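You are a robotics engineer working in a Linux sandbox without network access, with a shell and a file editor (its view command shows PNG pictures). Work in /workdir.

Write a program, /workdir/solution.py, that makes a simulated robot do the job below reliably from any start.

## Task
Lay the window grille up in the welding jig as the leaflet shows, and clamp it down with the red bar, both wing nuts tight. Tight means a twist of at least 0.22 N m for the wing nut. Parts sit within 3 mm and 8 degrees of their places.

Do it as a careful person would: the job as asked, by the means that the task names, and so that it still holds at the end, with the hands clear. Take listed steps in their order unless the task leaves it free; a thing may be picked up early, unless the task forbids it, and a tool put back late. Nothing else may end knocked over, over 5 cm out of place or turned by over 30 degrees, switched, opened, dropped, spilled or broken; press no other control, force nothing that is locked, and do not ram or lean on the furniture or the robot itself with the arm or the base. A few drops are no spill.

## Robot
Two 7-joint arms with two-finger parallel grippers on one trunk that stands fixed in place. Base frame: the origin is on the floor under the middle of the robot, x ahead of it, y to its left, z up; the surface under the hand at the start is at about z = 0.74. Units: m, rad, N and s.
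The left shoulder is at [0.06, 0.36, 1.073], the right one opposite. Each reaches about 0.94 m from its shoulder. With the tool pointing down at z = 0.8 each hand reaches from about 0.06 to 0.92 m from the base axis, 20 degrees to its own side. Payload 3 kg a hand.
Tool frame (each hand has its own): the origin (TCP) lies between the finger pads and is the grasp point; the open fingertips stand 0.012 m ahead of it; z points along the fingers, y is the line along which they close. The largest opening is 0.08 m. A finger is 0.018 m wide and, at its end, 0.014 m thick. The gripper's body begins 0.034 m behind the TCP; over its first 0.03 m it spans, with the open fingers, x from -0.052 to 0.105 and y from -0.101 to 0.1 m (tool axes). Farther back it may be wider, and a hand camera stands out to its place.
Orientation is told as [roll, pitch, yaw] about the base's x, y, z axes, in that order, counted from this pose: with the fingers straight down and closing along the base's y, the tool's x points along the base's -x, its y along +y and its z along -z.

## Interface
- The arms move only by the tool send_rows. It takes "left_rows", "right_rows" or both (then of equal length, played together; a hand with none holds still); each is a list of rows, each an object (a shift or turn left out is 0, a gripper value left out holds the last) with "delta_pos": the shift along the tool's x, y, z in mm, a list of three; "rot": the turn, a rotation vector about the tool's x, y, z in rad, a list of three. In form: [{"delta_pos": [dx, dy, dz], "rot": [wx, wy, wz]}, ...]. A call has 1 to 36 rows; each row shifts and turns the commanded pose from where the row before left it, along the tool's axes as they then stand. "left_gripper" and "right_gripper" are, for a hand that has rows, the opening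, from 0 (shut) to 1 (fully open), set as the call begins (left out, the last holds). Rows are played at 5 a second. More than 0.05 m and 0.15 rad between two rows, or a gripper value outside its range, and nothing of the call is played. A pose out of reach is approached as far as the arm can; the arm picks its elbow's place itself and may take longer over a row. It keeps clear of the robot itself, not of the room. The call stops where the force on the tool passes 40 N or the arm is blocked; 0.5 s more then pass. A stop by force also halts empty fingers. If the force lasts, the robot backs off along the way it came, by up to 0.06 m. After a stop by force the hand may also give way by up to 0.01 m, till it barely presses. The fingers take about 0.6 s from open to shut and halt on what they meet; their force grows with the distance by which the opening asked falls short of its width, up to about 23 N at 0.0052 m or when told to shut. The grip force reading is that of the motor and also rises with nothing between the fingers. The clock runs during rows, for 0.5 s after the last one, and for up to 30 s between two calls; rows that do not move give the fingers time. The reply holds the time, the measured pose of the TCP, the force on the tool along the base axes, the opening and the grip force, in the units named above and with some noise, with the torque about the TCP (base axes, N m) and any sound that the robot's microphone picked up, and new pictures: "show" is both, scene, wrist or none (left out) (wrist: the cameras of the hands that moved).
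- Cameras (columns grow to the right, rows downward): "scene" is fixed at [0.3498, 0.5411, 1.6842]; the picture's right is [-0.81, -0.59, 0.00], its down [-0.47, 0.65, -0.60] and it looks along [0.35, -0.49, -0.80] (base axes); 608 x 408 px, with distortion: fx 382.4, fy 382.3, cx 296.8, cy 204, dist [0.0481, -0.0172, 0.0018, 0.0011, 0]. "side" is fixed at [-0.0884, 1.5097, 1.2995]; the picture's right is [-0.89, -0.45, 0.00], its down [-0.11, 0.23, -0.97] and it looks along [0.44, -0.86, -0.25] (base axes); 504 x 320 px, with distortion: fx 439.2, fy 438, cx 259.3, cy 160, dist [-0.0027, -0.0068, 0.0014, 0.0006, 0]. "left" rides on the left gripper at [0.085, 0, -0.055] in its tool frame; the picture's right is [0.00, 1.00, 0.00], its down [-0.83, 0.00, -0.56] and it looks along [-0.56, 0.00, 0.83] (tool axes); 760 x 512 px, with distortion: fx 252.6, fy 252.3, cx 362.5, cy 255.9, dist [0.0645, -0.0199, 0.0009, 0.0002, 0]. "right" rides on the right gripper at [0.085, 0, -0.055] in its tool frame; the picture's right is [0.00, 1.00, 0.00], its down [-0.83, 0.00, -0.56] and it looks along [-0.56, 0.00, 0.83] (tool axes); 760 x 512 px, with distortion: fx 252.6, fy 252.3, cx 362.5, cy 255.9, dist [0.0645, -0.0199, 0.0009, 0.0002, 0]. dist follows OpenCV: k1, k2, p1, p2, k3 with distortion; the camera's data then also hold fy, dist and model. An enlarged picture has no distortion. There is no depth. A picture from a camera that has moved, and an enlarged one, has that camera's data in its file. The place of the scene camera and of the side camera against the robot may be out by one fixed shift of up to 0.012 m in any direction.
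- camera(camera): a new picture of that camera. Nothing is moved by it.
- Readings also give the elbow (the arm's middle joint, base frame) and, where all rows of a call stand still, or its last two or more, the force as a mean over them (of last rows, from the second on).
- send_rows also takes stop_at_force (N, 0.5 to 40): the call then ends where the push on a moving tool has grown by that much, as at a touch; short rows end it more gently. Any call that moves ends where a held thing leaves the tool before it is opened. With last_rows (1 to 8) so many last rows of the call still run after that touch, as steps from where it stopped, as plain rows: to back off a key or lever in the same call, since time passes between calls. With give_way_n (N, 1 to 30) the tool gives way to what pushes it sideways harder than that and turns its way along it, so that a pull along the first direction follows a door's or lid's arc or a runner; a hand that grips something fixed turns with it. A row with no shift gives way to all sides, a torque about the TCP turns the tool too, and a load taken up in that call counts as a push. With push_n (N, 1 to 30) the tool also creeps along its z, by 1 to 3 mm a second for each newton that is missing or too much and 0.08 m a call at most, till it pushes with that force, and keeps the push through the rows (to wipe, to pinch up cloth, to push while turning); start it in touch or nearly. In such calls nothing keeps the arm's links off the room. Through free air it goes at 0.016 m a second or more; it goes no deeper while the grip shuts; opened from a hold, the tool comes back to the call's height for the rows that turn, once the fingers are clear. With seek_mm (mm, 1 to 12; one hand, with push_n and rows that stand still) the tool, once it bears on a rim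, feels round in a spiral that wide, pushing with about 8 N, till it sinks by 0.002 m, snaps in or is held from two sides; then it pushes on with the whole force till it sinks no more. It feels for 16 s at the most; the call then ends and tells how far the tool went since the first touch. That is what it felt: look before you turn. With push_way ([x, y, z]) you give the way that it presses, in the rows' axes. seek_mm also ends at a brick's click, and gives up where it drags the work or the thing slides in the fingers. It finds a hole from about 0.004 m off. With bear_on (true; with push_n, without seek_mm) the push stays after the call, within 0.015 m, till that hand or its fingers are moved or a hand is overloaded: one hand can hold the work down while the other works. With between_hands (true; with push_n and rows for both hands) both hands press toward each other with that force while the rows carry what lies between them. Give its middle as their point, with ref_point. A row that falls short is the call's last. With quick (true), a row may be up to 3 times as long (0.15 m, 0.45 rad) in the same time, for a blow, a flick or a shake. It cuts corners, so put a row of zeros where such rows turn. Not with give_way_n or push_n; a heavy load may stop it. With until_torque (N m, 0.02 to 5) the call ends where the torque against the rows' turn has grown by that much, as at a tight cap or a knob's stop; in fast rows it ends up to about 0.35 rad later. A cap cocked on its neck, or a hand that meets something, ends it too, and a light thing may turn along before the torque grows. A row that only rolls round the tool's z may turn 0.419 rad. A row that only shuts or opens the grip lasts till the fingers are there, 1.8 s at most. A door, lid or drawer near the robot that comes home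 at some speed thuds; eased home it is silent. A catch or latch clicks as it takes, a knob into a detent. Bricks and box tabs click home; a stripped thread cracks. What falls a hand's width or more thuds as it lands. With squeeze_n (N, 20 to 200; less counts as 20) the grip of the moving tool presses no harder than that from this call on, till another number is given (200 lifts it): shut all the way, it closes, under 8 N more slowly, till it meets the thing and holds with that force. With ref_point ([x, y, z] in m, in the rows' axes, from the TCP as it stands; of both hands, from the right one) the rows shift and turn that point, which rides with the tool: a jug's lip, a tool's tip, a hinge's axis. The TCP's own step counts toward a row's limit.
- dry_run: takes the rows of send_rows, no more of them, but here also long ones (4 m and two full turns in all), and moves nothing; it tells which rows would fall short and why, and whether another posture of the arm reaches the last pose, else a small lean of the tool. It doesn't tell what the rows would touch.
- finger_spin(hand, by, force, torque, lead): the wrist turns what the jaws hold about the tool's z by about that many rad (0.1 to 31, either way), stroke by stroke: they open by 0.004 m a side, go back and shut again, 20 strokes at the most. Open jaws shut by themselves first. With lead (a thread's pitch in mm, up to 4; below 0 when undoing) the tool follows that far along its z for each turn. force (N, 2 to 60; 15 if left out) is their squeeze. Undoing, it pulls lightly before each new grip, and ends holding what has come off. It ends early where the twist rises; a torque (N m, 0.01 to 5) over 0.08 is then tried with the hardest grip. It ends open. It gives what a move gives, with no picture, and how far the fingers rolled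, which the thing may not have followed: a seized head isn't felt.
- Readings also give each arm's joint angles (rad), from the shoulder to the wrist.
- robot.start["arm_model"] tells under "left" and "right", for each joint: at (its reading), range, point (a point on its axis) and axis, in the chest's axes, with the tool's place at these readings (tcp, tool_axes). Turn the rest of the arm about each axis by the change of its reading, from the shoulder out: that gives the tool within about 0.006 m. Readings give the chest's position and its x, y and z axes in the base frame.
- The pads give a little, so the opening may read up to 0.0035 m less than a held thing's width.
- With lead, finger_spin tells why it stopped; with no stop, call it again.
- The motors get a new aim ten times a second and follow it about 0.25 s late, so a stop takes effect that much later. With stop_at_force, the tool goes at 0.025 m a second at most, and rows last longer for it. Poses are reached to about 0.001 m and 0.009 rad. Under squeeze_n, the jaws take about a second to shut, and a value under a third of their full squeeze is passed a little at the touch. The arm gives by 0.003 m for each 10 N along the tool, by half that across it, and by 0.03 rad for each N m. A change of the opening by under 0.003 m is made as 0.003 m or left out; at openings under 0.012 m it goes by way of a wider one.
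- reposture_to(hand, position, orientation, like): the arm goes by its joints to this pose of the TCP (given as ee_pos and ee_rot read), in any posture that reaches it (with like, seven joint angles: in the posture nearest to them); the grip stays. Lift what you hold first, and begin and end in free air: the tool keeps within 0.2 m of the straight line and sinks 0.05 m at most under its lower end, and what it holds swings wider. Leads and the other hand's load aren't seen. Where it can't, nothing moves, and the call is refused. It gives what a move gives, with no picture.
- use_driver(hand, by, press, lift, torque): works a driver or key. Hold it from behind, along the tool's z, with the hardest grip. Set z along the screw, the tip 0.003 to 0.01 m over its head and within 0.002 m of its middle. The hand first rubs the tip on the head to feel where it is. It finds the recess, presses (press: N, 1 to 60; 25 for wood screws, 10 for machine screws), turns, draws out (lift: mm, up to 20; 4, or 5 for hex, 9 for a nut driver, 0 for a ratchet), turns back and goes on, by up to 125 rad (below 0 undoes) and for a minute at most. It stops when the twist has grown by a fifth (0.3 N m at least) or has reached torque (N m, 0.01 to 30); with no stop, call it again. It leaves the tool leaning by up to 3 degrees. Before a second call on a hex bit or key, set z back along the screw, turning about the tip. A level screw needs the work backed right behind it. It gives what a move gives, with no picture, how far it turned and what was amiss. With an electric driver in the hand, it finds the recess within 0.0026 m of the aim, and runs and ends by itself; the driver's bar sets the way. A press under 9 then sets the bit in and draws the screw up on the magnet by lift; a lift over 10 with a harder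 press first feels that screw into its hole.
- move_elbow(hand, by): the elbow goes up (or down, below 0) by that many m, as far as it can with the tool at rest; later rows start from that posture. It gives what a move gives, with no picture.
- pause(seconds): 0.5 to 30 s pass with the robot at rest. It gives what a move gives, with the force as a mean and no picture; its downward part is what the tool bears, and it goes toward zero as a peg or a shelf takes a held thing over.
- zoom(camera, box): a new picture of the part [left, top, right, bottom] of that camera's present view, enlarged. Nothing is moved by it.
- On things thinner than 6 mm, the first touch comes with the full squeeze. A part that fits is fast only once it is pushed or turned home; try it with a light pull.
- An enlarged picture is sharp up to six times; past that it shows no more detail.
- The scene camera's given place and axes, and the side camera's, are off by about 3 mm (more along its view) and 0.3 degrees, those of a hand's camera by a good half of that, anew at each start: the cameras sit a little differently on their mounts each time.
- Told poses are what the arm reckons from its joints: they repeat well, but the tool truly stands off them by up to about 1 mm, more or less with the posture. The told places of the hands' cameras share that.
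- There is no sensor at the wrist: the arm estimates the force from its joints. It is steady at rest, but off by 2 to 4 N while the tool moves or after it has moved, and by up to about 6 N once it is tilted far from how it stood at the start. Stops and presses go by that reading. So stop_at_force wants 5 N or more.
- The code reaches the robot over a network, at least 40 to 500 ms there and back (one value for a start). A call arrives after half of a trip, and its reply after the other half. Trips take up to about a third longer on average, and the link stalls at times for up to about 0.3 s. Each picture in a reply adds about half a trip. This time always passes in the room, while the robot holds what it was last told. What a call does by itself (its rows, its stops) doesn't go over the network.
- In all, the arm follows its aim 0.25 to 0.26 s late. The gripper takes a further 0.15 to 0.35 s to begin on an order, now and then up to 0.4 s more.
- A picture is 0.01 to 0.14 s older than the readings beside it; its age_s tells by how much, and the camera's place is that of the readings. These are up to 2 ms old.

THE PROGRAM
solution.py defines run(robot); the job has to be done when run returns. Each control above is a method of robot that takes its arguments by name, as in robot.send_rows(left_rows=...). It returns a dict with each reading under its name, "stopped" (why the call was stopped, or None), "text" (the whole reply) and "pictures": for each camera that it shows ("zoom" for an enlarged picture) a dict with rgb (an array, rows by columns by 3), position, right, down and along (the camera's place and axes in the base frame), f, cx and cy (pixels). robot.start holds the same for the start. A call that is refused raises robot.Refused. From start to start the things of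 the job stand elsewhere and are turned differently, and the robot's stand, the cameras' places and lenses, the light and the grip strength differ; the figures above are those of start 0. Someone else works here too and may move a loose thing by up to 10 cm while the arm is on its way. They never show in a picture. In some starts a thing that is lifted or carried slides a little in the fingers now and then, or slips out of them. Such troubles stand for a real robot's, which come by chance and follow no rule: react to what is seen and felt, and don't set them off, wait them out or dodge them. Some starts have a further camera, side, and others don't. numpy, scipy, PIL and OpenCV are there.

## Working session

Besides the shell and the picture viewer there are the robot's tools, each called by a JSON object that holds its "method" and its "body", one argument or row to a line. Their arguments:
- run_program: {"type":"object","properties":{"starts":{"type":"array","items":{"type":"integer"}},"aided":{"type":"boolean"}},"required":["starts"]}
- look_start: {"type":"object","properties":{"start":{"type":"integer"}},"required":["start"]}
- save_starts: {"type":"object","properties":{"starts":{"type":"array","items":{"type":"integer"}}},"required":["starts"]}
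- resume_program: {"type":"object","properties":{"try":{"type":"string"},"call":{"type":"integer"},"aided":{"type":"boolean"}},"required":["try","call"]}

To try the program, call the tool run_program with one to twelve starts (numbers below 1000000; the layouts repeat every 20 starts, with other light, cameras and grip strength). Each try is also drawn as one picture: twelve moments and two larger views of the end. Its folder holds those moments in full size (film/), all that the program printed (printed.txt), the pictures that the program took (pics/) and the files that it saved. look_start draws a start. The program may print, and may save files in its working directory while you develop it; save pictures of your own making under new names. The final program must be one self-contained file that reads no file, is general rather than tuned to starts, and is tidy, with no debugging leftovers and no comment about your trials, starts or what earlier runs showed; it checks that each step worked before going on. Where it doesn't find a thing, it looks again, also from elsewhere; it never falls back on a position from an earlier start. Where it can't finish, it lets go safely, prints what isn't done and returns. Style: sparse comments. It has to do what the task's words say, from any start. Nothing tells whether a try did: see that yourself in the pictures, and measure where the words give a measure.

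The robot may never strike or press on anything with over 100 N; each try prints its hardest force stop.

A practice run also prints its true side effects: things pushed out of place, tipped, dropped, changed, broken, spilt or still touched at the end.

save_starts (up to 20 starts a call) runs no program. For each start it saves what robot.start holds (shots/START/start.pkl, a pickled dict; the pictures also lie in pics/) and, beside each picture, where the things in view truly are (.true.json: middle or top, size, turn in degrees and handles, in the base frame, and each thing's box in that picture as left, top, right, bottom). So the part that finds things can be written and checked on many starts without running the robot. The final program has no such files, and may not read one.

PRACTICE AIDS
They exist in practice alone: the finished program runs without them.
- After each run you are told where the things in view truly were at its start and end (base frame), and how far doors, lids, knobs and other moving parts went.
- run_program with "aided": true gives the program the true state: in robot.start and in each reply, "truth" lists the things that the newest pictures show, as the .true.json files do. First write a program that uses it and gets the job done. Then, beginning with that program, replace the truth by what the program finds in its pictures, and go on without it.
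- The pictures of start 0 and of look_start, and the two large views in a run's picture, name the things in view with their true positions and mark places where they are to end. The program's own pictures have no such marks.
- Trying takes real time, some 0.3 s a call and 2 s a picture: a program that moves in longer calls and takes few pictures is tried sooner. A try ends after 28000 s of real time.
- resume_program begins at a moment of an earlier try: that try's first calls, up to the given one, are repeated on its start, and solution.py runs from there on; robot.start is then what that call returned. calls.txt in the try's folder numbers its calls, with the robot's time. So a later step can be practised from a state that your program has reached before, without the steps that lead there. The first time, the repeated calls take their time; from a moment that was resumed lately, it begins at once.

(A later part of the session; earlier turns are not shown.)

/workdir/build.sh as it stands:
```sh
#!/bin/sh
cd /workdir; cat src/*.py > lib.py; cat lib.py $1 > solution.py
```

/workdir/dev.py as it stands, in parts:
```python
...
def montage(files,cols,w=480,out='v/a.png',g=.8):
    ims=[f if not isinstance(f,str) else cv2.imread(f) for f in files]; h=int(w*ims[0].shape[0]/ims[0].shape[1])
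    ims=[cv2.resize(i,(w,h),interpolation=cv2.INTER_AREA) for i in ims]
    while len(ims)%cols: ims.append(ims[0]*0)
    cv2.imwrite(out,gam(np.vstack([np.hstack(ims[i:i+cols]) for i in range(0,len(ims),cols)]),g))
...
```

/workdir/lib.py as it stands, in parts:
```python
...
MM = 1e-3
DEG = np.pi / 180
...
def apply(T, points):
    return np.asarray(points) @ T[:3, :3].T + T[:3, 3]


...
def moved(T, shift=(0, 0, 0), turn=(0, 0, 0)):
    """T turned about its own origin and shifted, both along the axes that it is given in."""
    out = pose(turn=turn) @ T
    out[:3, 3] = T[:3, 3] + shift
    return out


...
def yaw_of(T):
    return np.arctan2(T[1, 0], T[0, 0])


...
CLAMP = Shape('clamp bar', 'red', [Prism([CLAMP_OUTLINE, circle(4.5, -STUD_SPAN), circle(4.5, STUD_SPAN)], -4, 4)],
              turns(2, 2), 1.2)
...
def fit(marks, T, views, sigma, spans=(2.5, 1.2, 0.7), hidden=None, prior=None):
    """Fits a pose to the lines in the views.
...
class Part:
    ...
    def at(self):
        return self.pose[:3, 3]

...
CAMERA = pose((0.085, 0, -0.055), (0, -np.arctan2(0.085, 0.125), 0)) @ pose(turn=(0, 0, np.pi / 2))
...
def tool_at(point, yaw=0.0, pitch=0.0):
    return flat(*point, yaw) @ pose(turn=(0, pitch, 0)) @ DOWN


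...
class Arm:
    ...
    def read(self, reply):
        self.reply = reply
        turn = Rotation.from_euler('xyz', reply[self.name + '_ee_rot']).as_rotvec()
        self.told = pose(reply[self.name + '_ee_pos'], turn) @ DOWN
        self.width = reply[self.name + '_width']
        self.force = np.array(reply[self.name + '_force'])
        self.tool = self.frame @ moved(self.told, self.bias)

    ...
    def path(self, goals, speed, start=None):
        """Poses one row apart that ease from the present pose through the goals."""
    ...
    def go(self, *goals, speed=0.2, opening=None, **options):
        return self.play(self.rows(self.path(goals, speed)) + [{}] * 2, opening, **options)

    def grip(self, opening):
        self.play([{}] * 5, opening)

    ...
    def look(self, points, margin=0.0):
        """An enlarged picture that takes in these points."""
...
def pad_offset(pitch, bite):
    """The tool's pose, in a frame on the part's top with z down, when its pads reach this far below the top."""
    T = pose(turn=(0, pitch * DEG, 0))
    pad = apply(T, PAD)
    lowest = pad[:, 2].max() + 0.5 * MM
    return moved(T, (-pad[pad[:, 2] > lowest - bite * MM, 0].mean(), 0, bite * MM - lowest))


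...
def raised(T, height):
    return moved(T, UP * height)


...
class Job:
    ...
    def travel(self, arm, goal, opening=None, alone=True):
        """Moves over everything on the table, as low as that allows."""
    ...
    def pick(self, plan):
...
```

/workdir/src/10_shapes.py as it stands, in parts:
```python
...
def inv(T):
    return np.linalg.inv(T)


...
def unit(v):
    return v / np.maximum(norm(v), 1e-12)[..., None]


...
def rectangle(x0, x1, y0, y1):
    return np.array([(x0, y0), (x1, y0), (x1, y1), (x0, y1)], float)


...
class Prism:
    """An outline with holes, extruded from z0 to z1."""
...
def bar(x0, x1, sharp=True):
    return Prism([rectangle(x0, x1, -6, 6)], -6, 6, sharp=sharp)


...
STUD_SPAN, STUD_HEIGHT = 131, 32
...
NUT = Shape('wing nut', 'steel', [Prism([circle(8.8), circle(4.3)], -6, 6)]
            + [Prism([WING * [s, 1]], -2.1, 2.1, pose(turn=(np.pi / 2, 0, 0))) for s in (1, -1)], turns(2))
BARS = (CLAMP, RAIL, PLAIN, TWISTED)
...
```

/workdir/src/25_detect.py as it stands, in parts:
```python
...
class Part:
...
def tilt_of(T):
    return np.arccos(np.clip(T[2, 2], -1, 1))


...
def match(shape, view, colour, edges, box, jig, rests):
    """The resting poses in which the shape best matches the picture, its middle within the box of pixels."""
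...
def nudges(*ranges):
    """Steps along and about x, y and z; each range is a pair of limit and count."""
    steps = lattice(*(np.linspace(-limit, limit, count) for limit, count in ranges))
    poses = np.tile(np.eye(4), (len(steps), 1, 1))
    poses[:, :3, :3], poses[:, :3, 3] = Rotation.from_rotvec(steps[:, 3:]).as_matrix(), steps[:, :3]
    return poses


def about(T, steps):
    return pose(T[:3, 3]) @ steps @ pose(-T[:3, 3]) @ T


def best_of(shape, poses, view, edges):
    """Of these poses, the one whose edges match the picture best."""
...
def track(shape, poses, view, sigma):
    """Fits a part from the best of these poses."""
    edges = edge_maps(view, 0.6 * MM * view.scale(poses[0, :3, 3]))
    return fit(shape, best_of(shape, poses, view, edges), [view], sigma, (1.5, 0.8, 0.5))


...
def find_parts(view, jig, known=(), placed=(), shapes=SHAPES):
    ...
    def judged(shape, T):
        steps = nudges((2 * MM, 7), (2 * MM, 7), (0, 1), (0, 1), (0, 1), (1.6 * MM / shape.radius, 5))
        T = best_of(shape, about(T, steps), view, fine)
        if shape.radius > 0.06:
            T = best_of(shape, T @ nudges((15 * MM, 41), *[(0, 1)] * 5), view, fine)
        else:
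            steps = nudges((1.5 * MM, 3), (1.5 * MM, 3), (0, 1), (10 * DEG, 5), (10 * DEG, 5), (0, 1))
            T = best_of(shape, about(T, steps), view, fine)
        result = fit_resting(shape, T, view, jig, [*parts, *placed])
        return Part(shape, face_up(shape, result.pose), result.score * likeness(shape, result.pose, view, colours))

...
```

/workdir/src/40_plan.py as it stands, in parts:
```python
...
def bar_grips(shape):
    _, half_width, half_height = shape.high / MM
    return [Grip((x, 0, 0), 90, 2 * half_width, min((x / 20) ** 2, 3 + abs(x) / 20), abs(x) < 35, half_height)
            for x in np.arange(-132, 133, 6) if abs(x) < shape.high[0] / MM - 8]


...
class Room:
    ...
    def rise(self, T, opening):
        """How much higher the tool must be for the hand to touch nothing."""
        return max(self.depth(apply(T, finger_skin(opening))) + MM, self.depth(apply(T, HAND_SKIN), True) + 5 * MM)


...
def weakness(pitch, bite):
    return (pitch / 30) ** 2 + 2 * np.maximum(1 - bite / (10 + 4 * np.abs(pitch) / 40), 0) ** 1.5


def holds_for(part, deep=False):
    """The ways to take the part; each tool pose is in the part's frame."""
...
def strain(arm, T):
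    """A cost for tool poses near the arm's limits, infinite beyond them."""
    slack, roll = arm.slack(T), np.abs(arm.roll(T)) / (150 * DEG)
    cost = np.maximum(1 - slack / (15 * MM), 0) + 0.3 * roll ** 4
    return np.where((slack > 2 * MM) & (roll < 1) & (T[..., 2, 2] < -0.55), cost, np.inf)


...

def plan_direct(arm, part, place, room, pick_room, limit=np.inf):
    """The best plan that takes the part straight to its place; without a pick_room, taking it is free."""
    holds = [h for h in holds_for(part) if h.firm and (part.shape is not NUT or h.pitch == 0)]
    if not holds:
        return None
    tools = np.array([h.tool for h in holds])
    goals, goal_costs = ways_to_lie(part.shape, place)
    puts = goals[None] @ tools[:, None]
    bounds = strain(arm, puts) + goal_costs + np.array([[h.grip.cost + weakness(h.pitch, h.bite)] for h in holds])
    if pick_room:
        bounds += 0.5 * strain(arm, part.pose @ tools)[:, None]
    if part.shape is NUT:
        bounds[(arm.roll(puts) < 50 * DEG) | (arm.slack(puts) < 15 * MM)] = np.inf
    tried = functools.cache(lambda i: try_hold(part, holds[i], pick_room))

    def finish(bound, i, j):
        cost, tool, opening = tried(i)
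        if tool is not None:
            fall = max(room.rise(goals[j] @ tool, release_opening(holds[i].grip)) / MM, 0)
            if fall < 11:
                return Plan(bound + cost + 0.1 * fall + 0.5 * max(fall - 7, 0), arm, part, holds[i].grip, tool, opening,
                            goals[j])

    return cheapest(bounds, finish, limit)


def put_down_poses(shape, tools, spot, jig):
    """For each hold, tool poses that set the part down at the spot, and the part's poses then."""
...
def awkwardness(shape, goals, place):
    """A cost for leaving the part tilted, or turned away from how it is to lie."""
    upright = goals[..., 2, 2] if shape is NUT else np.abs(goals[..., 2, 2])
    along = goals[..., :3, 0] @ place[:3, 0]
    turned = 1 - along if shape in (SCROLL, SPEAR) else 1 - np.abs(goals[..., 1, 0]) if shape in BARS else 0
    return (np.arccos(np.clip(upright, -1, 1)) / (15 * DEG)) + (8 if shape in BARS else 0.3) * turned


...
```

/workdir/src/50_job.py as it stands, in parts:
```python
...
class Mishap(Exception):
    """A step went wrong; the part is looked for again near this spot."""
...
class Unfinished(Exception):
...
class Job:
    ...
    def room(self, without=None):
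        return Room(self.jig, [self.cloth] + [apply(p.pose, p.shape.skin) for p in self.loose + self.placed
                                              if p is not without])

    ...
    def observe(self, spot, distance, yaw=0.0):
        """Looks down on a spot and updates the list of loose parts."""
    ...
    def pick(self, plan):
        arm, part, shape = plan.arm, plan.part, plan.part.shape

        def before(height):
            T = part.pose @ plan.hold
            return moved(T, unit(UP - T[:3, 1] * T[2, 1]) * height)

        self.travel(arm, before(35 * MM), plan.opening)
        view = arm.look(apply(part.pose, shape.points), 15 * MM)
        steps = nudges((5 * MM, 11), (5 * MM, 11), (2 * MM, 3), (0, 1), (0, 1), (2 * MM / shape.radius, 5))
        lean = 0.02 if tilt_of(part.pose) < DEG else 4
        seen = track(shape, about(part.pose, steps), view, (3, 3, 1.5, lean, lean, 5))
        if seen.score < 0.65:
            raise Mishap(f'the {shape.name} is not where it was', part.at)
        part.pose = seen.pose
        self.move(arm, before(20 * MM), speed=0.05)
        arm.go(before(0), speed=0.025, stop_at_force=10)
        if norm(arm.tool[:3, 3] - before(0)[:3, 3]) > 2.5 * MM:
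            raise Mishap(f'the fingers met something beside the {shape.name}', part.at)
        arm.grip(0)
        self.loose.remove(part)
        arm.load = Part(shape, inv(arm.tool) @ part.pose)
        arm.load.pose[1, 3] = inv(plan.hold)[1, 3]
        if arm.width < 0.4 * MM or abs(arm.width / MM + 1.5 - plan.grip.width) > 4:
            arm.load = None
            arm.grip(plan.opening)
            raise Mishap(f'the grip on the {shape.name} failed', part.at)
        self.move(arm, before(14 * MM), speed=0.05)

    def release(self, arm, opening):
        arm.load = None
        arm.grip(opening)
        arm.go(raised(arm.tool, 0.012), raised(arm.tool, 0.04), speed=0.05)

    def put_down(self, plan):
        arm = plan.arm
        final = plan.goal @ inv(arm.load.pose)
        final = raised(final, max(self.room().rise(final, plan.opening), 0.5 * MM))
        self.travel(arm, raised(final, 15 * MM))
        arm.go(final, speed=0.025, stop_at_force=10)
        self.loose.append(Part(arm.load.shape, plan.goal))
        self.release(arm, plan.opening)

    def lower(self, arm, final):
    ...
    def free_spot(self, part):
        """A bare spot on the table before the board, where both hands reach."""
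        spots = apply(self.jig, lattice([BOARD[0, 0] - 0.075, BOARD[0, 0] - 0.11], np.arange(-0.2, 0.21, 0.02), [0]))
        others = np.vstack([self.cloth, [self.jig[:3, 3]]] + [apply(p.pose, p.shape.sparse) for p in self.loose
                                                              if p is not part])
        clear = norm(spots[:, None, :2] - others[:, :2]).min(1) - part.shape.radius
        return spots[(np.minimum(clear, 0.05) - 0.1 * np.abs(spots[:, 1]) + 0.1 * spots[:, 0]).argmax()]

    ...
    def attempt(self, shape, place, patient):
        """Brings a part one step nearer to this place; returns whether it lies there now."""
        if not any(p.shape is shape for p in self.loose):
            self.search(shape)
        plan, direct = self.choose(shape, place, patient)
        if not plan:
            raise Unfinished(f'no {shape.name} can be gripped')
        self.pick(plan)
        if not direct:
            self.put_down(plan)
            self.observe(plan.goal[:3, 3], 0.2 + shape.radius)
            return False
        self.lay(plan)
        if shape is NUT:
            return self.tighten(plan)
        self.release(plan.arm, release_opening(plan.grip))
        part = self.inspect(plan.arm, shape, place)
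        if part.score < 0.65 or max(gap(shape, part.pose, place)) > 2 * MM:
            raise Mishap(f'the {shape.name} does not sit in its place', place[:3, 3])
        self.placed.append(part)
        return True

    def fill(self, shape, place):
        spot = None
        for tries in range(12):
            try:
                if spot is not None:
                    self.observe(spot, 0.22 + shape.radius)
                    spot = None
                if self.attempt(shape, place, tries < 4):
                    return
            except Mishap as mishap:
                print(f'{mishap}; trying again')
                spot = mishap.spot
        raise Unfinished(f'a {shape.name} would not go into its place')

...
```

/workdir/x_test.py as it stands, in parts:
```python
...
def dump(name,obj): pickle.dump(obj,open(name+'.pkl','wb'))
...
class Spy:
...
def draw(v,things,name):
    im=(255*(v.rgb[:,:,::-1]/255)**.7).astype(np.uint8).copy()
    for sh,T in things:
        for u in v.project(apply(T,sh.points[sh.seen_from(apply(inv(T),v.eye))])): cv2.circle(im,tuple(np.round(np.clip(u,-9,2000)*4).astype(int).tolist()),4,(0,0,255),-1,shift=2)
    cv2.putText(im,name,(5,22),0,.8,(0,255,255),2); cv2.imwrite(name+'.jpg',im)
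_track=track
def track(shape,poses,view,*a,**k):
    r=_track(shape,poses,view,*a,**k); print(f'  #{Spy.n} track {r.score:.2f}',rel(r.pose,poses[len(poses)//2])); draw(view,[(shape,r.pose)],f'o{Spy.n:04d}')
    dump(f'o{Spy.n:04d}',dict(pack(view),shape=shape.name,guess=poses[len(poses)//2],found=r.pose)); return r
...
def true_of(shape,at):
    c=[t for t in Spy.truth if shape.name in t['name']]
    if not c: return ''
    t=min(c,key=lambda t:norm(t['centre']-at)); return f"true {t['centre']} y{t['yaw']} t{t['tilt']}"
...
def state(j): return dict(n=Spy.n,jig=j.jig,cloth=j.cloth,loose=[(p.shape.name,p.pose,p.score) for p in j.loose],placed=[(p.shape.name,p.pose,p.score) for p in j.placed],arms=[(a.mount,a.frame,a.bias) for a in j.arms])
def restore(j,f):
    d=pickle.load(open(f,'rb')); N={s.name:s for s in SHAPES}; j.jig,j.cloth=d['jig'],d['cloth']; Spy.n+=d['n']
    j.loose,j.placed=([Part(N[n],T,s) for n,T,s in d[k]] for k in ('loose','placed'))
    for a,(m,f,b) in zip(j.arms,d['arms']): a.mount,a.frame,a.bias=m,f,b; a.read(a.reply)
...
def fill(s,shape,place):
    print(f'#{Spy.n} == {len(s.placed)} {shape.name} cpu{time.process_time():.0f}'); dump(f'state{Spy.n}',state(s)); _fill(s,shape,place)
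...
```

```bash
cd /workdir; cat dev.py; ls runs/010_start0; cat runs/010_start0/calls.txt | cut -c1-150 | sed -n 18,68p
```

```text
from base import *
def ld(p): return pickle.load(open(p if p.endswith('.pkl') else p+'.pkl','rb'))
def rect(pic,o,a,b,ra,rb,res):
    u=np.arange(ra[0],ra[1],res); v=np.arange(rb[0],rb[1],res)
    P=np.array(o)+u[None,:,None]*np.array(a)+v[:,None,None]*np.array(b)
    uv=proj(pic,P).astype(np.float32)
    return cv2.remap(pic['rgb'],uv[...,0],uv[...,1],cv2.INTER_LINEAR)[:,:,::-1].copy()
def grid(im,ra,rb,res,st):
    ov=im.copy()
    for x in np.arange(np.ceil(ra[0]/st)*st,ra[1],st):
        c=int(round((x-ra[0])/res)); cv2.line(ov,(c,0),(c,im.shape[0]),(0,255,255),1)
    for y in np.arange(np.ceil(rb[0]/st)*st,rb[1],st):
        c=int(round((y-rb[0])/res)); cv2.line(ov,(0,c),(im.shape[1],c),(0,255,255),1)
    im=cv2.addWeighted(im,.75,ov,.25,0)
    for x in np.arange(np.ceil(ra[0]/st)*st,ra[1],st):
        c=int(round((x-ra[0])/res)); cv2.putText(im,f'{x*1000:.0f}',(c+1,10),0,.35,(255,0,0))
    for y in np.arange(np.ceil(rb[0]/st)*st,rb[1],st):
        c=int(round((y-rb[0])/res)); cv2.putText(im,f'{y*1000:.0f}',(0,c-1),0,.35,(255,0,0))
    return im
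def gam(im,g=0.6): return (255*(im/255.)**g).astype(np.uint8)
def montage(files,cols,w=480,out='v/a.png',g=.8):
    ims=[f if not isinstance(f,str) else cv2.imread(f) for f in files]; h=int(w*ims[0].shape[0]/ims[0].shape[1])
    ims=[cv2.resize(i,(w,h),interpolation=cv2.INTER_AREA) for i in ims]
    while len(ims)%cols: ims.append(ims[0]*0)
    cv2.imwrite(out,gam(np.vstack([np.hstack(ims[i:i+cols]) for i in range(0,len(ims),cols)]),g))
JB=[(.725,0),(.675,.1),(.725,0),(.725,0),(.675,.1),(.675,.05),(.775,.05),(.725,0),(.675,.05),(.775,0),(.675,.05),(.675,0),(.725,0),(.725,0),(.675,.1),(.725,-.05),(.775,.05),(.675,0),(.725,.05),(.725,.1)]
def Gof(i): return np.array([*JB[i%20],.756])+[-.0173,-.0255,0]
def unpack(p):
    from lib import View
    v=View(p); v.hidden=p['hidden']; return v
def overlay(v,parts,k=2,g=.7):
    from lib import apply,inv
    im=cv2.resize(gam(v.rgb[:,:,::-1],g),None,fx=k,fy=k,interpolation=cv2.INTER_CUBIC)
    for p in parts:
        sh,T=(p.shape,p.pose) if hasattr(p,'shape') else p
        keep=sh.seen_from(apply(inv(T),v.eye))
        for u in v.project(apply(T,sh.points[keep])): cv2.circle(im,tuple(np.round(((u+.5)*k-.5)*4).astype(int).tolist()),3,(0,0,255),-1,shift=2)
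        if hasattr(p,'score'): cv2.putText(im,f'{sh.name[:5]} {p.score:.2f}',tuple((v.project(T[:3,3])*k).astype(int).tolist()),0,.5,(255,255,0),1)
    return im
calls.txt
film
film.png
o0012.jpg
o0012.pkl
o0015.jpg
o0015.pkl
o0017.jpg
o0017.pkl
o0020.jpg
o0020.pkl
o0026.jpg
o0026.pkl
o0028.jpg
o0028.pkl
o0039.jpg
o0039.pkl
o0042.jpg
o0042.pkl
o0044.jpg
o0044.pkl
o0050.jpg
o0050.pkl
o0052.jpg
o0052.pkl
o0057.jpg
o0057.pkl
o0060.jpg
o0060.pkl
o0064.jpg
o0064.pkl
o0066.jpg
o0066.pkl
pics
printed.txt
solution.py
state17.pkl
state57.pkl
18 50.8 s send_rows
19 54.2 s send_rows
20 54.4 s zoom
21 56.5 s send_rows
22 58.6 s send_rows
23 60.8 s send_rows
24 62.5 s send_rows
25 67.7 s send_rows
26 68.0 s zoom
27 70.1 s send_rows
28 70.3 s zoom
29 72.3 s send_rows
30 75.0 s send_rows
31 78.6 s send_rows
32 80.3 s send_rows
33 83.9 s send_rows
34 85.6 s send_rows
35 89.2 s send_rows
36 91.0 s send_rows
37 94.0 s send_rows
38 96.5 s send_rows
39 96.8 s zoom
40 101.9 s send_rows
41 106.5 s send_rows
42 106.8 s zoom
43 120.4 s send_rows
44 120.7 s zoom
45 122.7 s send_rows
46 125.1 s send_rows
47 127.2 s send_rows
48 129.0 s send_rows
49 131.4 s send_rows
50 131.6 s zoom
51 133.9 s send_rows
52 134.2 s zoom
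53 136.1 s send_rows
54 138.7 s send_rows
55 140.6 s send_rows
56 143.2 s send_rows
57 143.4 s zoom
58 148.4 s send_rows
59 151.8 s send_rows
60 152.1 s zoom
61 154.1 s send_rows
62 156.5 s send_rows
63 159.4 s send_rows
64 159.7 s zoom
65 164.0 s send_rows
66 164.2 s zoom
67 166.3 s send_rows
68 168.4 s send_rows
```

```bash
cd /workdir; python3 -c "
from dev import *
montage([f'runs/010_start0/o{n:04d}.jpg' for n in (20,28,39,44,60,64)],2,700)"
```

```text
(no output)
```

View /workdir/v/a.png

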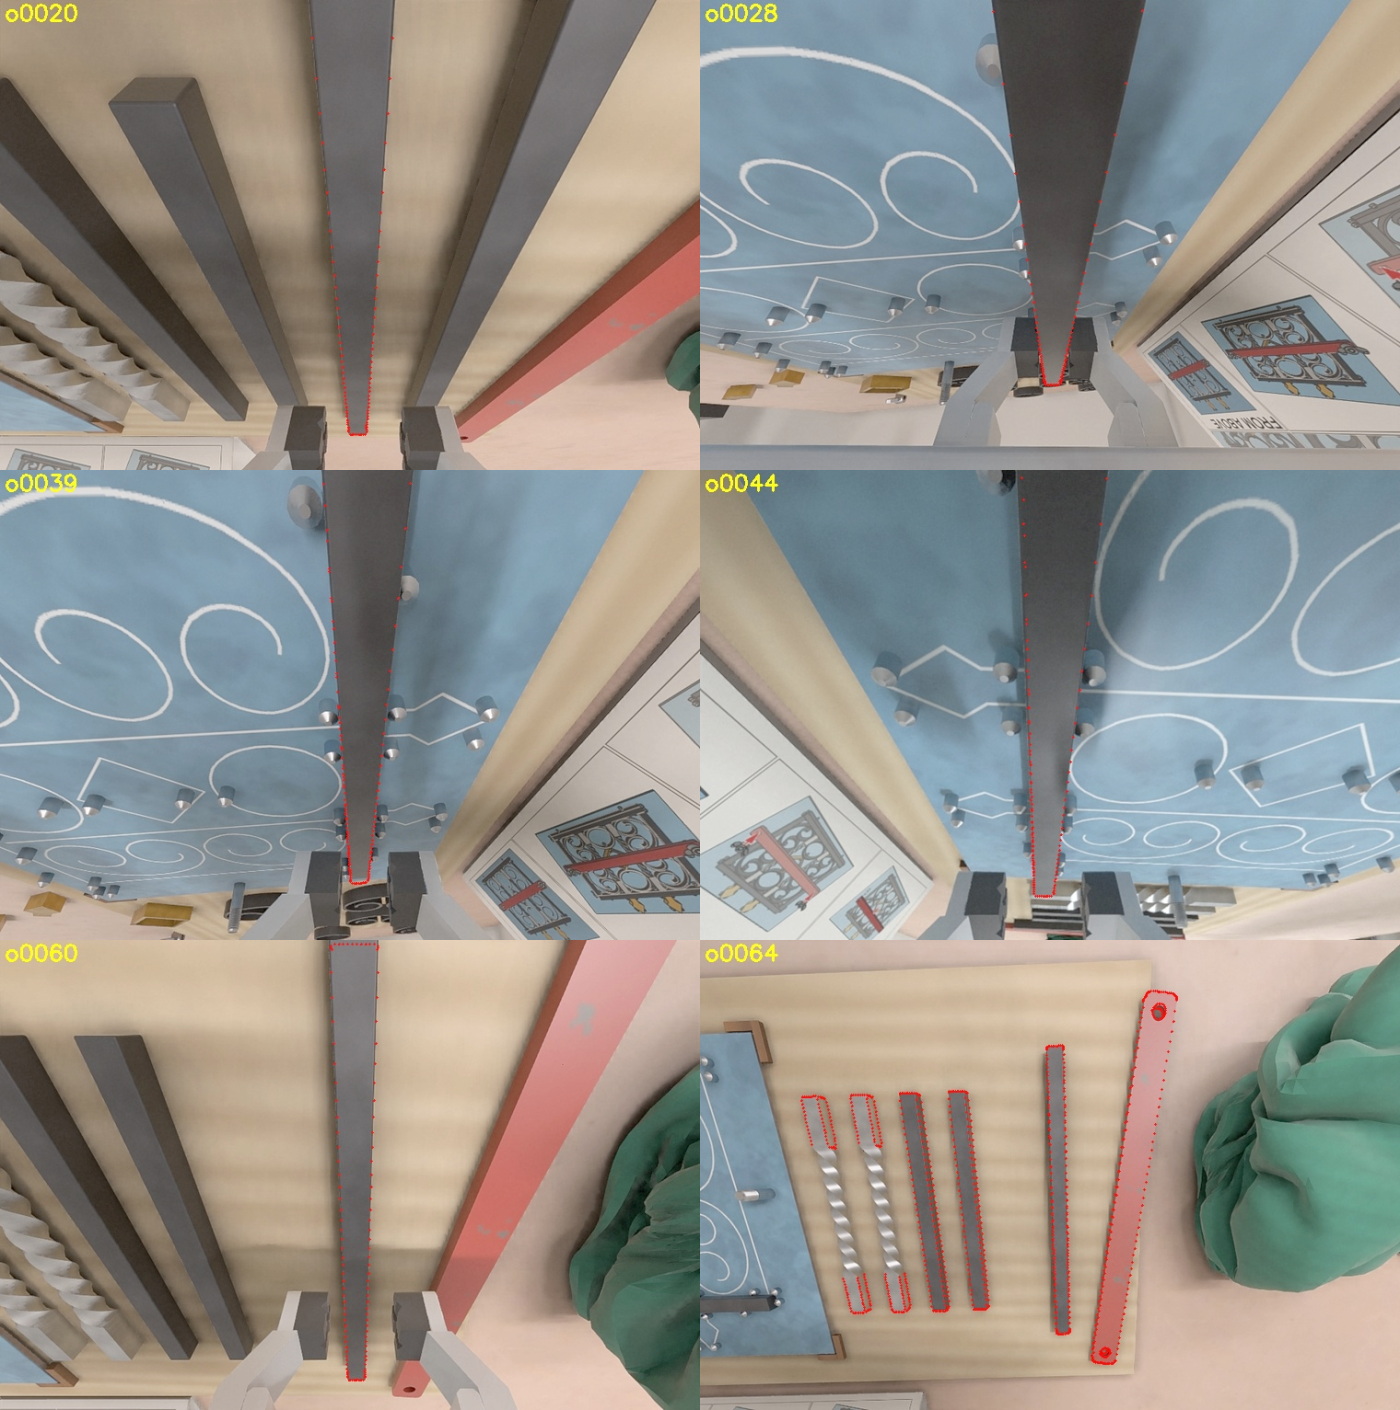

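```bash
cd /workdir
cat x_dev.py - > x_test.py <<'EOF'
def run(robot):
    j=Job(Spy(robot)); restore(j,'/workdir/runs/010_start0/state57.pkl')
    arm=j.arms[0]
    part=[p for p in j.loose if p.shape is CLAMP][0]
    print(part.at*1e3, yaw_of(part.pose)/DEG)
    yaw=(yaw_of(part.pose)+np.pi/2)%np.pi-np.pi/2
    for off in (48,80):
        T=tool_at(np.r_[part.at[:2]-off*MM*np.array([np.cos(yaw),np.sin(yaw)]),0.750+0.0117+0.0012],yaw)
        j.travel(arm,raised(T,.03),.034); arm.go(T,speed=.03); arm.grip(0); f0=arm.force; print('w',arm.width)
        def show(tag):
            v=arm.look(apply(arm.tool,[[.1,0,0],[-.1,0,0]]),.02); draw(v,[],f'o{Spy.n:04d}'); print(tag,true_of(CLAMP,part.at),arm.force-f0,arm.width)
        arm.go(raised(T,.06),speed=.05); show('up')
        arm.go(moved(T,(-.1,-.1,.1),(0,0,-1)),speed=.12); show('moved')
        j.robot.pause(seconds=20); show('paused')
        arm.go(raised(T,.06),speed=.12); show('back')
        arm.go(raised(T,.001),speed=.03); arm.grip(.034); arm.go(raised(T,.04))
EOF
sh build.sh x_test.py
```

```text
(no output)
```

{"method": "resume_program", "body": {
  "try": "010_start0",
  "call": 57,
  "aided": true
}}

```text
start 0: the program ran to its end; ended at 239 s after 31 calls; force stops 0; side effects: none; picture: runs/011_start0/film.png
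truly, at the start (base frame, m): long rail middle [0.725, 0.301, 0.756], turned -90.0 degrees; long rail middle [0.725, 0.337, 0.756], turned -90.0 degrees; plain bar middle [0.725, 0.229, 0.756], turned -90.0 degrees; plain bar middle [0.725, 0.265, 0.756], turned -90.0 degrees; twisted bar middle [0.725, 0.157, 0.756], turned -90.0 degrees; twisted bar middle [0.725, 0.193, 0.756], turned -90.0 degrees; iron scroll middle [0.823, -0.235, 0.756], turned -90.0 degrees; iron scroll middle [0.823, -0.321, 0.756], turned -90.0 degrees; iron scroll middle [0.883, -0.419, 0.756], turned -45.0 degrees; iron scroll middle [0.709, -0.235, 0.756], turned -90.0 degrees; iron ring middle [0.723, -0.321, 0.756], turned -90.0 degrees; iron ring middle [0.758, -0.434, 0.756], turned -13.0 degrees; brass diamond middle [0.609, -0.235, 0.756], turned -90.0 degrees; brass spear tip middle [0.431, -0.252, 0.746], turned -68.0 degrees; brass spear tip middle [0.524, -0.202, 0.746], turned -38.0 degrees; clamp bar middle [0.727, 0.392, 0.754], turned 83.0 degrees
truly, at the end (base frame, m): long rail middle [0.797, -0.025, 0.762], turned 180.0 degrees; long rail middle [0.625, 0.206, 0.756], turned -106.0 degrees; plain bar middle [0.696, 0.153, 0.756], turned -90.0 degrees; plain bar middle [0.677, 0.165, 0.756], turned -90.0 degrees; twisted bar middle [0.72, 0.129, 0.756], turned -90.0 degrees; twisted bar middle [0.711, 0.141, 0.756], turned -90.0 degrees; iron scroll middle [0.823, -0.235, 0.756], turned -90.0 degrees; iron scroll middle [0.823, -0.321, 0.756], turned -90.0 degrees; iron scroll middle [0.883, -0.419, 0.756], turned -45.0 degrees; iron scroll middle [0.709, -0.235, 0.756], turned -90.0 degrees; iron ring middle [0.723, -0.321, 0.756], turned -90.0 degrees; iron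 ring middle [0.758, -0.434, 0.756], turned -13.0 degrees; brass diamond middle [0.609, -0.235, 0.756], turned -90.0 degrees; brass spear tip middle [0.431, -0.252, 0.746], turned -68.0 degrees; brass spear tip middle [0.524, -0.202, 0.746], turned -38.0 degrees; clamp bar middle [0.611, 0.285, 0.754], turned 53.0 degrees
[725.  392.9 753.2] 172.55824576643548
  #63 grip 21.8
w 0.0218
up true [0.728, 0.394, 0.813] y82.0 t1 [ 0.3  2.2 -4.8] 0.0218
moved true [0.599, 0.257, 0.854] y25.0 t1 [ 0.7  1.8 -3.2] 0.0218
paused true [0.599, 0.257, 0.854] y25.0 t1 [ 0.7  1.8 -3.2] 0.0218
back true [0.728, 0.393, 0.813] y83.0 t1 [ 0.7  2.1 -3.4] 0.0218
  #77 grip 21.8
w 0.0218
up true [0.723, 0.394, 0.792] y82.0 t16 [ 1.   0.7 -2.8] 0.0218
    #80 ! ['stopped in row 10 (left hand): the held thing left the tool; the commanded pose is now the measured one']
moved true [0.611, 0.285, 0.754] y53.0 t0 [ 2.   0.8 -1. ] 0.0
paused true [0.611, 0.285, 0.754] y53.0 t0 [ 2.   0.8 -1. ] 0.0
back true [0.611, 0.285, 0.754] y53.0 t0 [-0.6 -0.3  0.1] 0.0
```

```bash
cd /workdir; python3 -c "
import pickle
for i in (0,3):
    d=pickle.load(open(f'shots/{i}/start.pkl','rb')); print(list(d)); print(d.get('text','')[-300:])
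"
cat x_dev.py - > x_test.py <<'EOF'
def run(robot):
    j=Job(Spy(robot)); restore(j,'/workdir/runs/010_start0/state57.pkl')
    arm=j.arms[0]
    part=[p for p in j.loose if p.shape is CLAMP][0]
    yaw=(yaw_of(part.pose)+np.pi/2)%np.pi-np.pi/2
    for off,pitch in ((56,0),(62,0),(68,0),(74,0),(44,15),(52,15),(60,15),(68,15),(36,30),(44,30),(52,30),(60,30)):
        T=tool_at(np.r_[part.at[:2]+[.002,0]-off*MM*np.array([np.cos(yaw),np.sin(yaw)]),0.758],yaw)@pad_offset(pitch,6.5)
        j.travel(arm,raised(T,.03),.034); arm.go(T,speed=.03); arm.grip(0)
        arm.go(raised(T,.03),speed=.05)
        v=arm.look(apply(arm.tool,[[.1,0,0],[-.1,0,0]]),.02); draw(v,[],f'o{Spy.n:04d}'); print(off,pitch,true_of(CLAMP,part.at),arm.reply['left_grasp_force'])
        arm.go(raised(T,.001),speed=.03); arm.grip(.034); arm.go(raised(T,.04))
EOF
sh build.sh x_test.py
```

```text
['stopped', 'text', 'time', 'left_ee_pos', 'left_ee_rot', 'left_force', 'left_torque', 'left_width', 'left_grasp_force', 'left_joint angles', 'left_elbow', 'right_ee_pos', 'right_ee_rot', 'right_force', 'right_torque', 'right_width', 'right_grasp_force', 'right_joint angles', 'right_elbow', 'chest position', 'chest axes', 'pictures', 'arm_model']
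0, 0.0]
right_torque: [0.0, 0.0, 0.0]
right_width: 0.0799
right_grasp_force: 0.1
right_joint angles: [-0.112, -0.082, 0.021, 2.243, 0.002, 0.981, -0.093]
right_elbow: [0.116, -0.365, 1.3951]
chest position: [-0.0001, 0.0, 1.0731]
chest axes: [[1.0, 0.0004, 0.0], [-0.0004, 1.0, 0.0], [0.0, 0.0, 1.0]]
['stopped', 'text', 'time', 'left_ee_pos', 'left_ee_rot', 'left_force', 'left_torque', 'left_width', 'left_grasp_force', 'left_joint angles', 'left_elbow', 'right_ee_pos', 'right_ee_rot', 'right_force', 'right_torque', 'right_width', 'right_grasp_force', 'right_joint angles', 'right_elbow', 'chest position', 'chest axes', 'pictures', 'arm_model']
 0.0, 0.0]
right_torque: [0.0, 0.0, 0.0]
right_width: 0.08
right_grasp_force: 0.0
right_joint angles: [0.065, -0.305, 0.08, 2.457, 0.03, 0.99, 0.126]
right_elbow: [0.0431, -0.354, 1.3989]
chest position: [0.0001, -0.0001, 1.0729]
chest axes: [[1.0, 0.0004, 0.0], [-0.0004, 1.0, 0.0], [0.0, 0.0, 1.0]]
```

{"method": "resume_program", "body": {
  "try": "010_start0",
  "call": 57,
  "aided": true
}}

```text
start 0: the program ran to its end; ended at 327 s after 99 calls; force stops 0; side effects: none; picture: runs/012_start0/film.png
truly, at the start (base frame, m): long rail middle [0.725, 0.301, 0.756], turned -90.0 degrees; long rail middle [0.725, 0.337, 0.756], turned -90.0 degrees; plain bar middle [0.725, 0.229, 0.756], turned -90.0 degrees; plain bar middle [0.725, 0.265, 0.756], turned -90.0 degrees; twisted bar middle [0.725, 0.157, 0.756], turned -90.0 degrees; twisted bar middle [0.725, 0.193, 0.756], turned -90.0 degrees; iron scroll middle [0.823, -0.235, 0.756], turned -90.0 degrees; iron scroll middle [0.823, -0.321, 0.756], turned -90.0 degrees; iron scroll middle [0.883, -0.419, 0.756], turned -45.0 degrees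; iron scroll middle [0.709, -0.235, 0.756], turned -90.0 degrees; iron ring middle [0.723, -0.321, 0.756], turned -90.0 degrees; iron ring middle [0.758, -0.434, 0.756], turned -13.0 degrees; brass diamond middle [0.609, -0.235, 0.756], turned -90.0 degrees; brass spear tip middle [0.431, -0.252, 0.746], turned -68.0 degrees; brass spear tip middle [0.524, -0.202, 0.746], turned -38.0 degrees; clamp bar middle [0.727, 0.392, 0.754], turned 83.0 degrees
truly, at the end (base frame, m): long rail middle [0.797, -0.025, 0.762], turned 180.0 degrees; long rail middle [0.725, 0.337, 0.756], turned -90.0 degrees; plain bar middle [0.725, 0.229, 0.756], turned -90.0 degrees; plain bar middle [0.725, 0.265, 0.756], turned -90.0 degrees; twisted bar middle [0.725, 0.157, 0.756], turned -90.0 degrees; twisted bar middle [0.725, 0.193, 0.756], turned -90.0 degrees; iron scroll middle [0.823, -0.235, 0.756], turned -90.0 degrees; iron scroll middle [0.823, -0.321, 0.756], turned -90.0 degrees; iron scroll middle [0.883, -0.419, 0.756], turned -45.0 degrees; iron scroll middle [0.709, -0.235, 0.756], turned -90.0 degrees; iron ring middle [0.723, -0.321, 0.756], turned -90.0 degrees; iron ring middle [0.758, -0.434, 0.756], turned -13.0 degrees; brass diamond middle [0.609, -0.235, 0.756], turned -90.0 degrees; brass spear tip middle [0.431, -0.252, 0.746], turned -68.0 degrees; brass spear tip middle [0.524, -0.202, 0.746], turned -38.0 degrees; clamp bar middle [0.73, 0.393, 0.754], turned 83.0 degrees
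  #63 grip 21.8
56 0 true [0.727, 0.393, 0.782] y82.0 t0 23.0
  #71 grip 21.8
62 0 true [0.726, 0.395, 0.78] y82.0 t2 22.7
  #79 grip 21.8
68 0 true [0.728, 0.393, 0.773] y82.0 t8 22.5
  #87 grip 21.8
74 0 true [0.728, 0.394, 0.773] y82.0 t8 23.0
  #95 grip 21.8
44 15 true [0.728, 0.394, 0.782] y82.0 t2 22.7
  #103 grip 21.8
52 15 true [0.728, 0.393, 0.776] y83.0 t9 23.0
  #111 grip 21.8
60 15 true [0.729, 0.393, 0.775] y82.0 t8 23.0
  #119 grip 21.8
68 15 true [0.73, 0.393, 0.774] y83.0 t8 23.6
  #127 grip 21.8
36 30 true [0.73, 0.393, 0.78] y83.0 t7 22.3
  #135 grip 21.8
44 30 true [0.73, 0.393, 0.777] y83.0 t9 23.3
  #143 grip 21.8
52 30 true [0.729, 0.394, 0.775] y82.0 t9 22.9
  #151 grip 21.8
60 30 true [0.73, 0.393, 0.775] y83.0 t9 23.5
```

```bash
cd /workdir
python3 - <<'EOF'
import re
def sub(f,a,b):
    s=open(f).read(); assert s.count(a)==1,(f,a,s.count(a)); open(f,'w').write(s.replace(a,b))
sub('src/10_shapes.py',"Prism([rectangle(x0, x1, -6, 6)], -6, 6, sharp=sharp)","Prism([rectangle(x0, x1, -5.9, 5.9)], -6, 6, sharp=sharp)")
sub('src/25_detect.py','''    return fit(shape, best_of(shape, poses, view, edges), [view], sigma, (1.5, 0.8, 0.5))''',
'''    return fit(shape, slid(shape, best_of(shape, poses, view, edges), view, edges), [view], sigma, (1.5, 0.8, 0.5))''')
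sub('src/25_detect.py','''def track(shape''','''def slid(shape, T, view, edges):
    """A bar shifted along its length to where its ends match."""
    return best_of(shape, T @ nudges((20 * MM, 67), *[(0, 1)] * 5), view, edges) if shape in BARS else T


def track(shape''')
sub('src/25_detect.py','''        if shape.radius > 0.06:
            T = best_of(shape, T @ nudges((15 * MM, 41), *[(0, 1)] * 5), view, fine)''','''        if shape in BARS:
            T = slid(shape, T, view, fine)''')
sub('src/40_plan.py','''min((x / 20) ** 2, 3 + abs(x) / 20), abs(x) < 35, half_height)''','''min((x / 30) ** 2, 3 + abs(x) / 20), abs(x) < 45, half_height)''')
sub('src/40_plan.py','''def plan_direct(''','''def blindness(shape, tool):
    """A cost for how poorly the camera sees the nearer end of a held bar, or the hole in it."""
    if shape not in BARS:
        return 0.0
    camera = tool @ CAMERA
    end = [np.sign(camera[0, 3]) * (STUD_SPAN * MM if shape is CLAMP else shape.high[0]), 0, shape.high[2]]
    ray = unit(end - camera[:3, 3])
    return 4 * ray[0] ** 2 if ray @ camera[:3, 1] > -0.64 else np.inf


def plan_direct(''')
sub('src/40_plan.py','''    holds = [h for h in holds_for(part) if h.firm and (part.shape is not NUT or h.pitch == 0)]''',
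'''    holds = [h for h in holds_for(part) if h.firm and (part.shape not in (CLAMP, NUT) or h.pitch == 0)]''')
sub('src/40_plan.py','''    bounds = strain(arm, puts) + goal_costs + np.array([[h.grip.cost + weakness(h.pitch, h.bite)] for h in holds])''',
'''    bounds = strain(arm, puts) + goal_costs
    bounds += [[h.grip.cost + weakness(h.pitch, h.bite) + blindness(part.shape, h.tool)] for h in holds]''')
sub('src/50_job.py','''        steps = nudges((5 * MM, 11), (5 * MM, 11), (2 * MM, 3), (0, 1), (0, 1), (2 * MM / shape.radius, 5))
        lean = 0.02 if tilt_of(part.pose) < DEG else 4
        seen = track(shape, about(part.pose, steps), view, (3, 3, 1.5, lean, lean, 5))''',
'''        level = tilt_of(part.pose) < DEG
        steps = nudges((5 * MM, 11), (5 * MM, 11), (0, 1) if level else (2 * MM, 3), (0, 1), (0, 1),
                       (2 * MM / shape.radius, 5))
        seen = track(shape, about(part.pose, steps), view, (3, 3, 0.1, 0.02, 0.02, 5) if level else (3, 3, 1, 4, 4, 5))''')
EOF
cat x_dev.py - > x_test.py <<'EOF'
def run(robot):
    j=Job(Spy(robot)); restore(j,'/workdir/runs/010_start0/state57.pkl')
    go(j,1,15,2)
EOF
cat >> x_dev.py <<'EOF'
def go(j,a,b,limit):
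    count=[0]; _init=Mishap.__init__
    def init(s,what,spot):
        count[0]+=1
        if count[0]>limit: raise Unfinished(what)
        _init(s,what,spot)
    Mishap.__init__=init
    try:
        for shape,place in steps(j)[a:b]: j.fill(shape,place)
        dump(f'state{Spy.n}',state(j))
    except Unfinished as e: print('UNFINISHED',e)
EOF
cat > ed.py <<'EOF'
def sub(f,a,b):
    f='/workdir/'+f; s=open(f).read(); assert s.count(a)==1,(f,a,s.count(a)); open(f,'w').write(s.replace(a,b))
EOF
python3 - <<'EOF'
import sys; sys.path.insert(0,'/workdir')
from ed import sub
sub('src/50_job.py','''                if spot is not None:
                    self.observe(spot, 0.22 + shape.radius)
                    spot = None
''','''                for arm in self.arms:
                    spot = self.unload(arm) if arm.load else spot
                if spot is not None:
                    self.observe(spot, 0.22 + shape.radius)
                    spot = None
''')
sub('src/50_job.py','''    def put_down(self, plan):
        arm = plan.arm
        final = plan.goal @ inv(arm.load.pose)
        final = raised(final, max(self.room().rise(final, plan.opening), 0.5 * MM))
        self.travel(arm, raised(final, 15 * MM))
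        arm.go(final, speed=0.025, stop_at_force=10)
        self.loose.append(Part(arm.load.shape, plan.goal))
        self.release(arm, plan.opening)
''','''    def put_down(self, arm, goal):
        final, opening = goal @ inv(arm.load.pose), arm.width + 10 * MM
        final = raised(final, max(self.room().rise(final, opening), 0.5 * MM))
        self.travel(arm, raised(final, 15 * MM))
        arm.go(final, speed=0.025, stop_at_force=10)
        self.loose.append(Part(arm.load.shape, goal))
        self.release(arm, opening)

    def unload(self, arm):
        """Lays the held part on the table and returns where."""
        shape, spot = arm.load.shape, self.free_spot(arm.load)
        puts, goals = put_down_poses(shape, inv(arm.load.pose)[None], spot, self.jig)
        self.put_down(arm, goals[0, (strain(arm, puts) + awkwardness(shape, goals, self.jig)).argmin()])
        return spot
''')
sub('src/50_job.py','self.put_down(plan)','self.put_down(plan.arm, plan.goal)')
EOF
cat x_dev.py - > x_test.py <<'EOF'
def run(robot):
    j=Job(Spy(robot)); restore(j,'/workdir/runs/010_start0/state57.pkl')
    go(j,1,15,2)
EOF
sh build.sh x_test.py
```

```text
(no output)
```

{"method": "resume_program", "body": {
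  "try": "010_start0",
  "call": 57,
  "aided": true
}}

```text
start 0: the program ran to its end; ended at 532 s after 186 calls; force stops 0; side effects: none; picture: runs/013_start0/film.png
truly, at the start (base frame, m): long rail middle [0.725, 0.301, 0.756], turned -90.0 degrees; long rail middle [0.725, 0.337, 0.756], turned -90.0 degrees; plain bar middle [0.725, 0.229, 0.756], turned -90.0 degrees; plain bar middle [0.725, 0.265, 0.756], turned -90.0 degrees; twisted bar middle [0.725, 0.157, 0.756], turned -90.0 degrees; twisted bar middle [0.725, 0.193, 0.756], turned -90.0 degrees; iron scroll middle [0.823, -0.235, 0.756], turned -90.0 degrees; iron scroll middle [0.823, -0.321, 0.756], turned -90.0 degrees; iron scroll middle [0.883, -0.419, 0.756], turned -45.0 degrees; iron scroll middle [0.709, -0.235, 0.756], turned -90.0 degrees; iron ring middle [0.723, -0.321, 0.756], turned -90.0 degrees; iron ring middle [0.758, -0.434, 0.756], turned -13.0 degrees; brass diamond middle [0.609, -0.235, 0.756], turned -90.0 degrees; brass spear tip middle [0.431, -0.252, 0.746], turned -68.0 degrees; brass spear tip middle [0.524, -0.202, 0.746], turned -38.0 degrees; clamp bar middle [0.727, 0.392, 0.754], turned 83.0 degrees
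truly, at the end (base frame, m): long rail middle [0.798, -0.025, 0.762], turned -180.0 degrees; long rail middle [0.616, -0.025, 0.762], turned -180.0 degrees; plain bar middle [0.707, 0.079, 0.762], turned -90.0 degrees; plain bar middle [0.705, -0.127, 0.768], turned 89.0 degrees; twisted bar middle [0.707, 0.009, 0.762], turned -90.0 degrees; twisted bar middle [0.706, -0.059, 0.762], turned -90.0 degrees; iron scroll middle [0.749, 0.044, 0.762], turned -90.0 degrees; iron scroll middle [0.75, -0.094, 0.762], turned 90.0 degrees; iron scroll middle [0.665, 0.044, 0.762], turned -90.0 degrees; iron scroll middle [0.664, -0.093, 0.762], turned 90.0 degrees; iron ring middle [0.723, -0.321, 0.756], turned -90.0 degrees; iron ring middle [0.758, -0.434, 0.756], turned -13.0 degrees; brass diamond middle [0.609, -0.235, 0.756], turned -90.0 degrees; brass spear tip middle [0.431, -0.252, 0.746], turned -68.0 degrees; brass spear tip middle [0.524, -0.202, 0.746], turned -38.0 degrees; clamp bar middle [0.727, 0.392, 0.754], turned 83.0 degrees
anded pose now l']
    #184 ! ['stopped in row 5 (right hand): the force on the tool changed by as much as was asked; the commanded pose now l']
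  #186 lower True [-0.8  0.3  1.1][-0.  -0.3 -0.2] F[ 1.2 -0.4  1.1] w17.3 partz 8.7
  #189 register 0.73 n230 [-0.5 -0.3  0.6][ 0.   0.  -0.1]
  #189 inspect 0.87 [-0.7  0.1 -1.3][ 0.4 -0.1 -0.1] true [0.664, -0.094, 0.762] y90.0 t0
#189 == 8 scroll cpu10
  #189 choose True r c1.4 at[ 822.1 -235.1  754.8] t0 g0/90/52 o64 tcp13 p-5 roll0 sl17
  #191 track 0.85 [ 0.3  0.7 -0.1][ 0.   0.  -0.2]
  #194 grip 50.6
  #197 register 0.83 n269 [-0.2  0.6 -1. ][ 0.  -0.   0.2]
  #197 track 0.85 [ 1.  -0.1 -1.1][-0.2 -0.1  0.7]
  #199 register 0.82 n247 [0.3 0.  0.2][0. 0. 0.]
  #199 track 0.89 [-0.1  0.   0. ][0. 0. 0.]
  #201 lower True [0.4 0.2 0.3][0.3 0.1 0.2] F[ 0.1 -0.8 -2.6] w50.6 partz 12.5
  #204 register 0.76 n250 [-0.2  0.  -0.1][ 0. -0. -0.]
  #204 inspect 0.95 [ 0.3 -0.1 -0.7][ 0.2 -0.4 -0.2] true [0.749, 0.044, 0.762] y-90.0 t0
#204 == 9 scroll cpu11
  #204 choose False r c0.6 at[ 882.2 -418.6  754.8] t0 g0/90/52 o64 tcp10 p-20 roll0 sl286
  #206 track 0.92 [ 0.3 -0.6 -0.1][-0.   0.   0.1]
  #209 grip 51.4
  #216 observe cl74 sc92 ri83 ri80 di97 sp97 sp90 wi80 wi74/t90
  #216 choose True l c0.8 at[487.9  -5.3 745.2] t0 g0/0/16 o19 tcp7 p0 roll0 sl114
  #219 track 0.97 [ 1.   0.2 -0.1][ 0.   0.  -0.4]
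  #222 grip 15.6
  #225 register 0.84 n584 [0.2 0.1 0.3][-0. -0. -0.]
  #225 track 0.96 [-0.   0.3 -0.7][-0.4 -0.2 -0.1]
  #227 register 0.85 n410 [ 0.2 -0.2 -0.2][ 0. -0. -0.]
  #227 track 0.94 [-0. -0. -0.][-0. -0.  0.]
  #229 lower True [-0.4 -0.7 -0.1][ 0.3 -0.3 -0.1] F[ 2.   0.1 -0.3] w15.6 partz 5.9
  #232 register 0.93 n199 [ 0.1  0.  -0.2][0. 0. 0.]
  #232 inspect 0.93 [-0.  -0.6 -1. ][-0.4 -0.2 -0.2] true [0.665, 0.044, 0.762] y-90.0 t0
#232 == 10 ring cpu15
  #232 choose True r c1.0 at[ 722.5 -321.   755.1] t0 g0/100/56 o68 tcp11 p-0 roll0 sl23
  #235 track 0.63 [-0.6  0.  -0. ][-0.  -0.  -0.2]
the ring is not where it was; trying again
  #237 observe cl74 ri91 ri74 di90 sp97 sp90 wi76 wi74/t90
  #237 choose True r c1.0 at[ 722.2 -320.9  755. ] t0 g0/100/56 o68 tcp11 p0 roll0 sl23
  #239 track 0.62 [ 0.  -0.3 -0. ][-0.  -0.  -3.2]
the ring is not where it was; trying again
  #241 observe cl74 ri90 ri71 di89 sp97 sp90 wi75 wi74/t90
  #241 choose True r c1.0 at[ 722.1 -320.9  755.2] t0 g0/100/56 o68 tcp11 p0 roll0 sl23
  #243 track 0.63 [ 0.  -0.3 -0. ][-0. -0.  1.]
UNFINISHED the ring is not where it was
```

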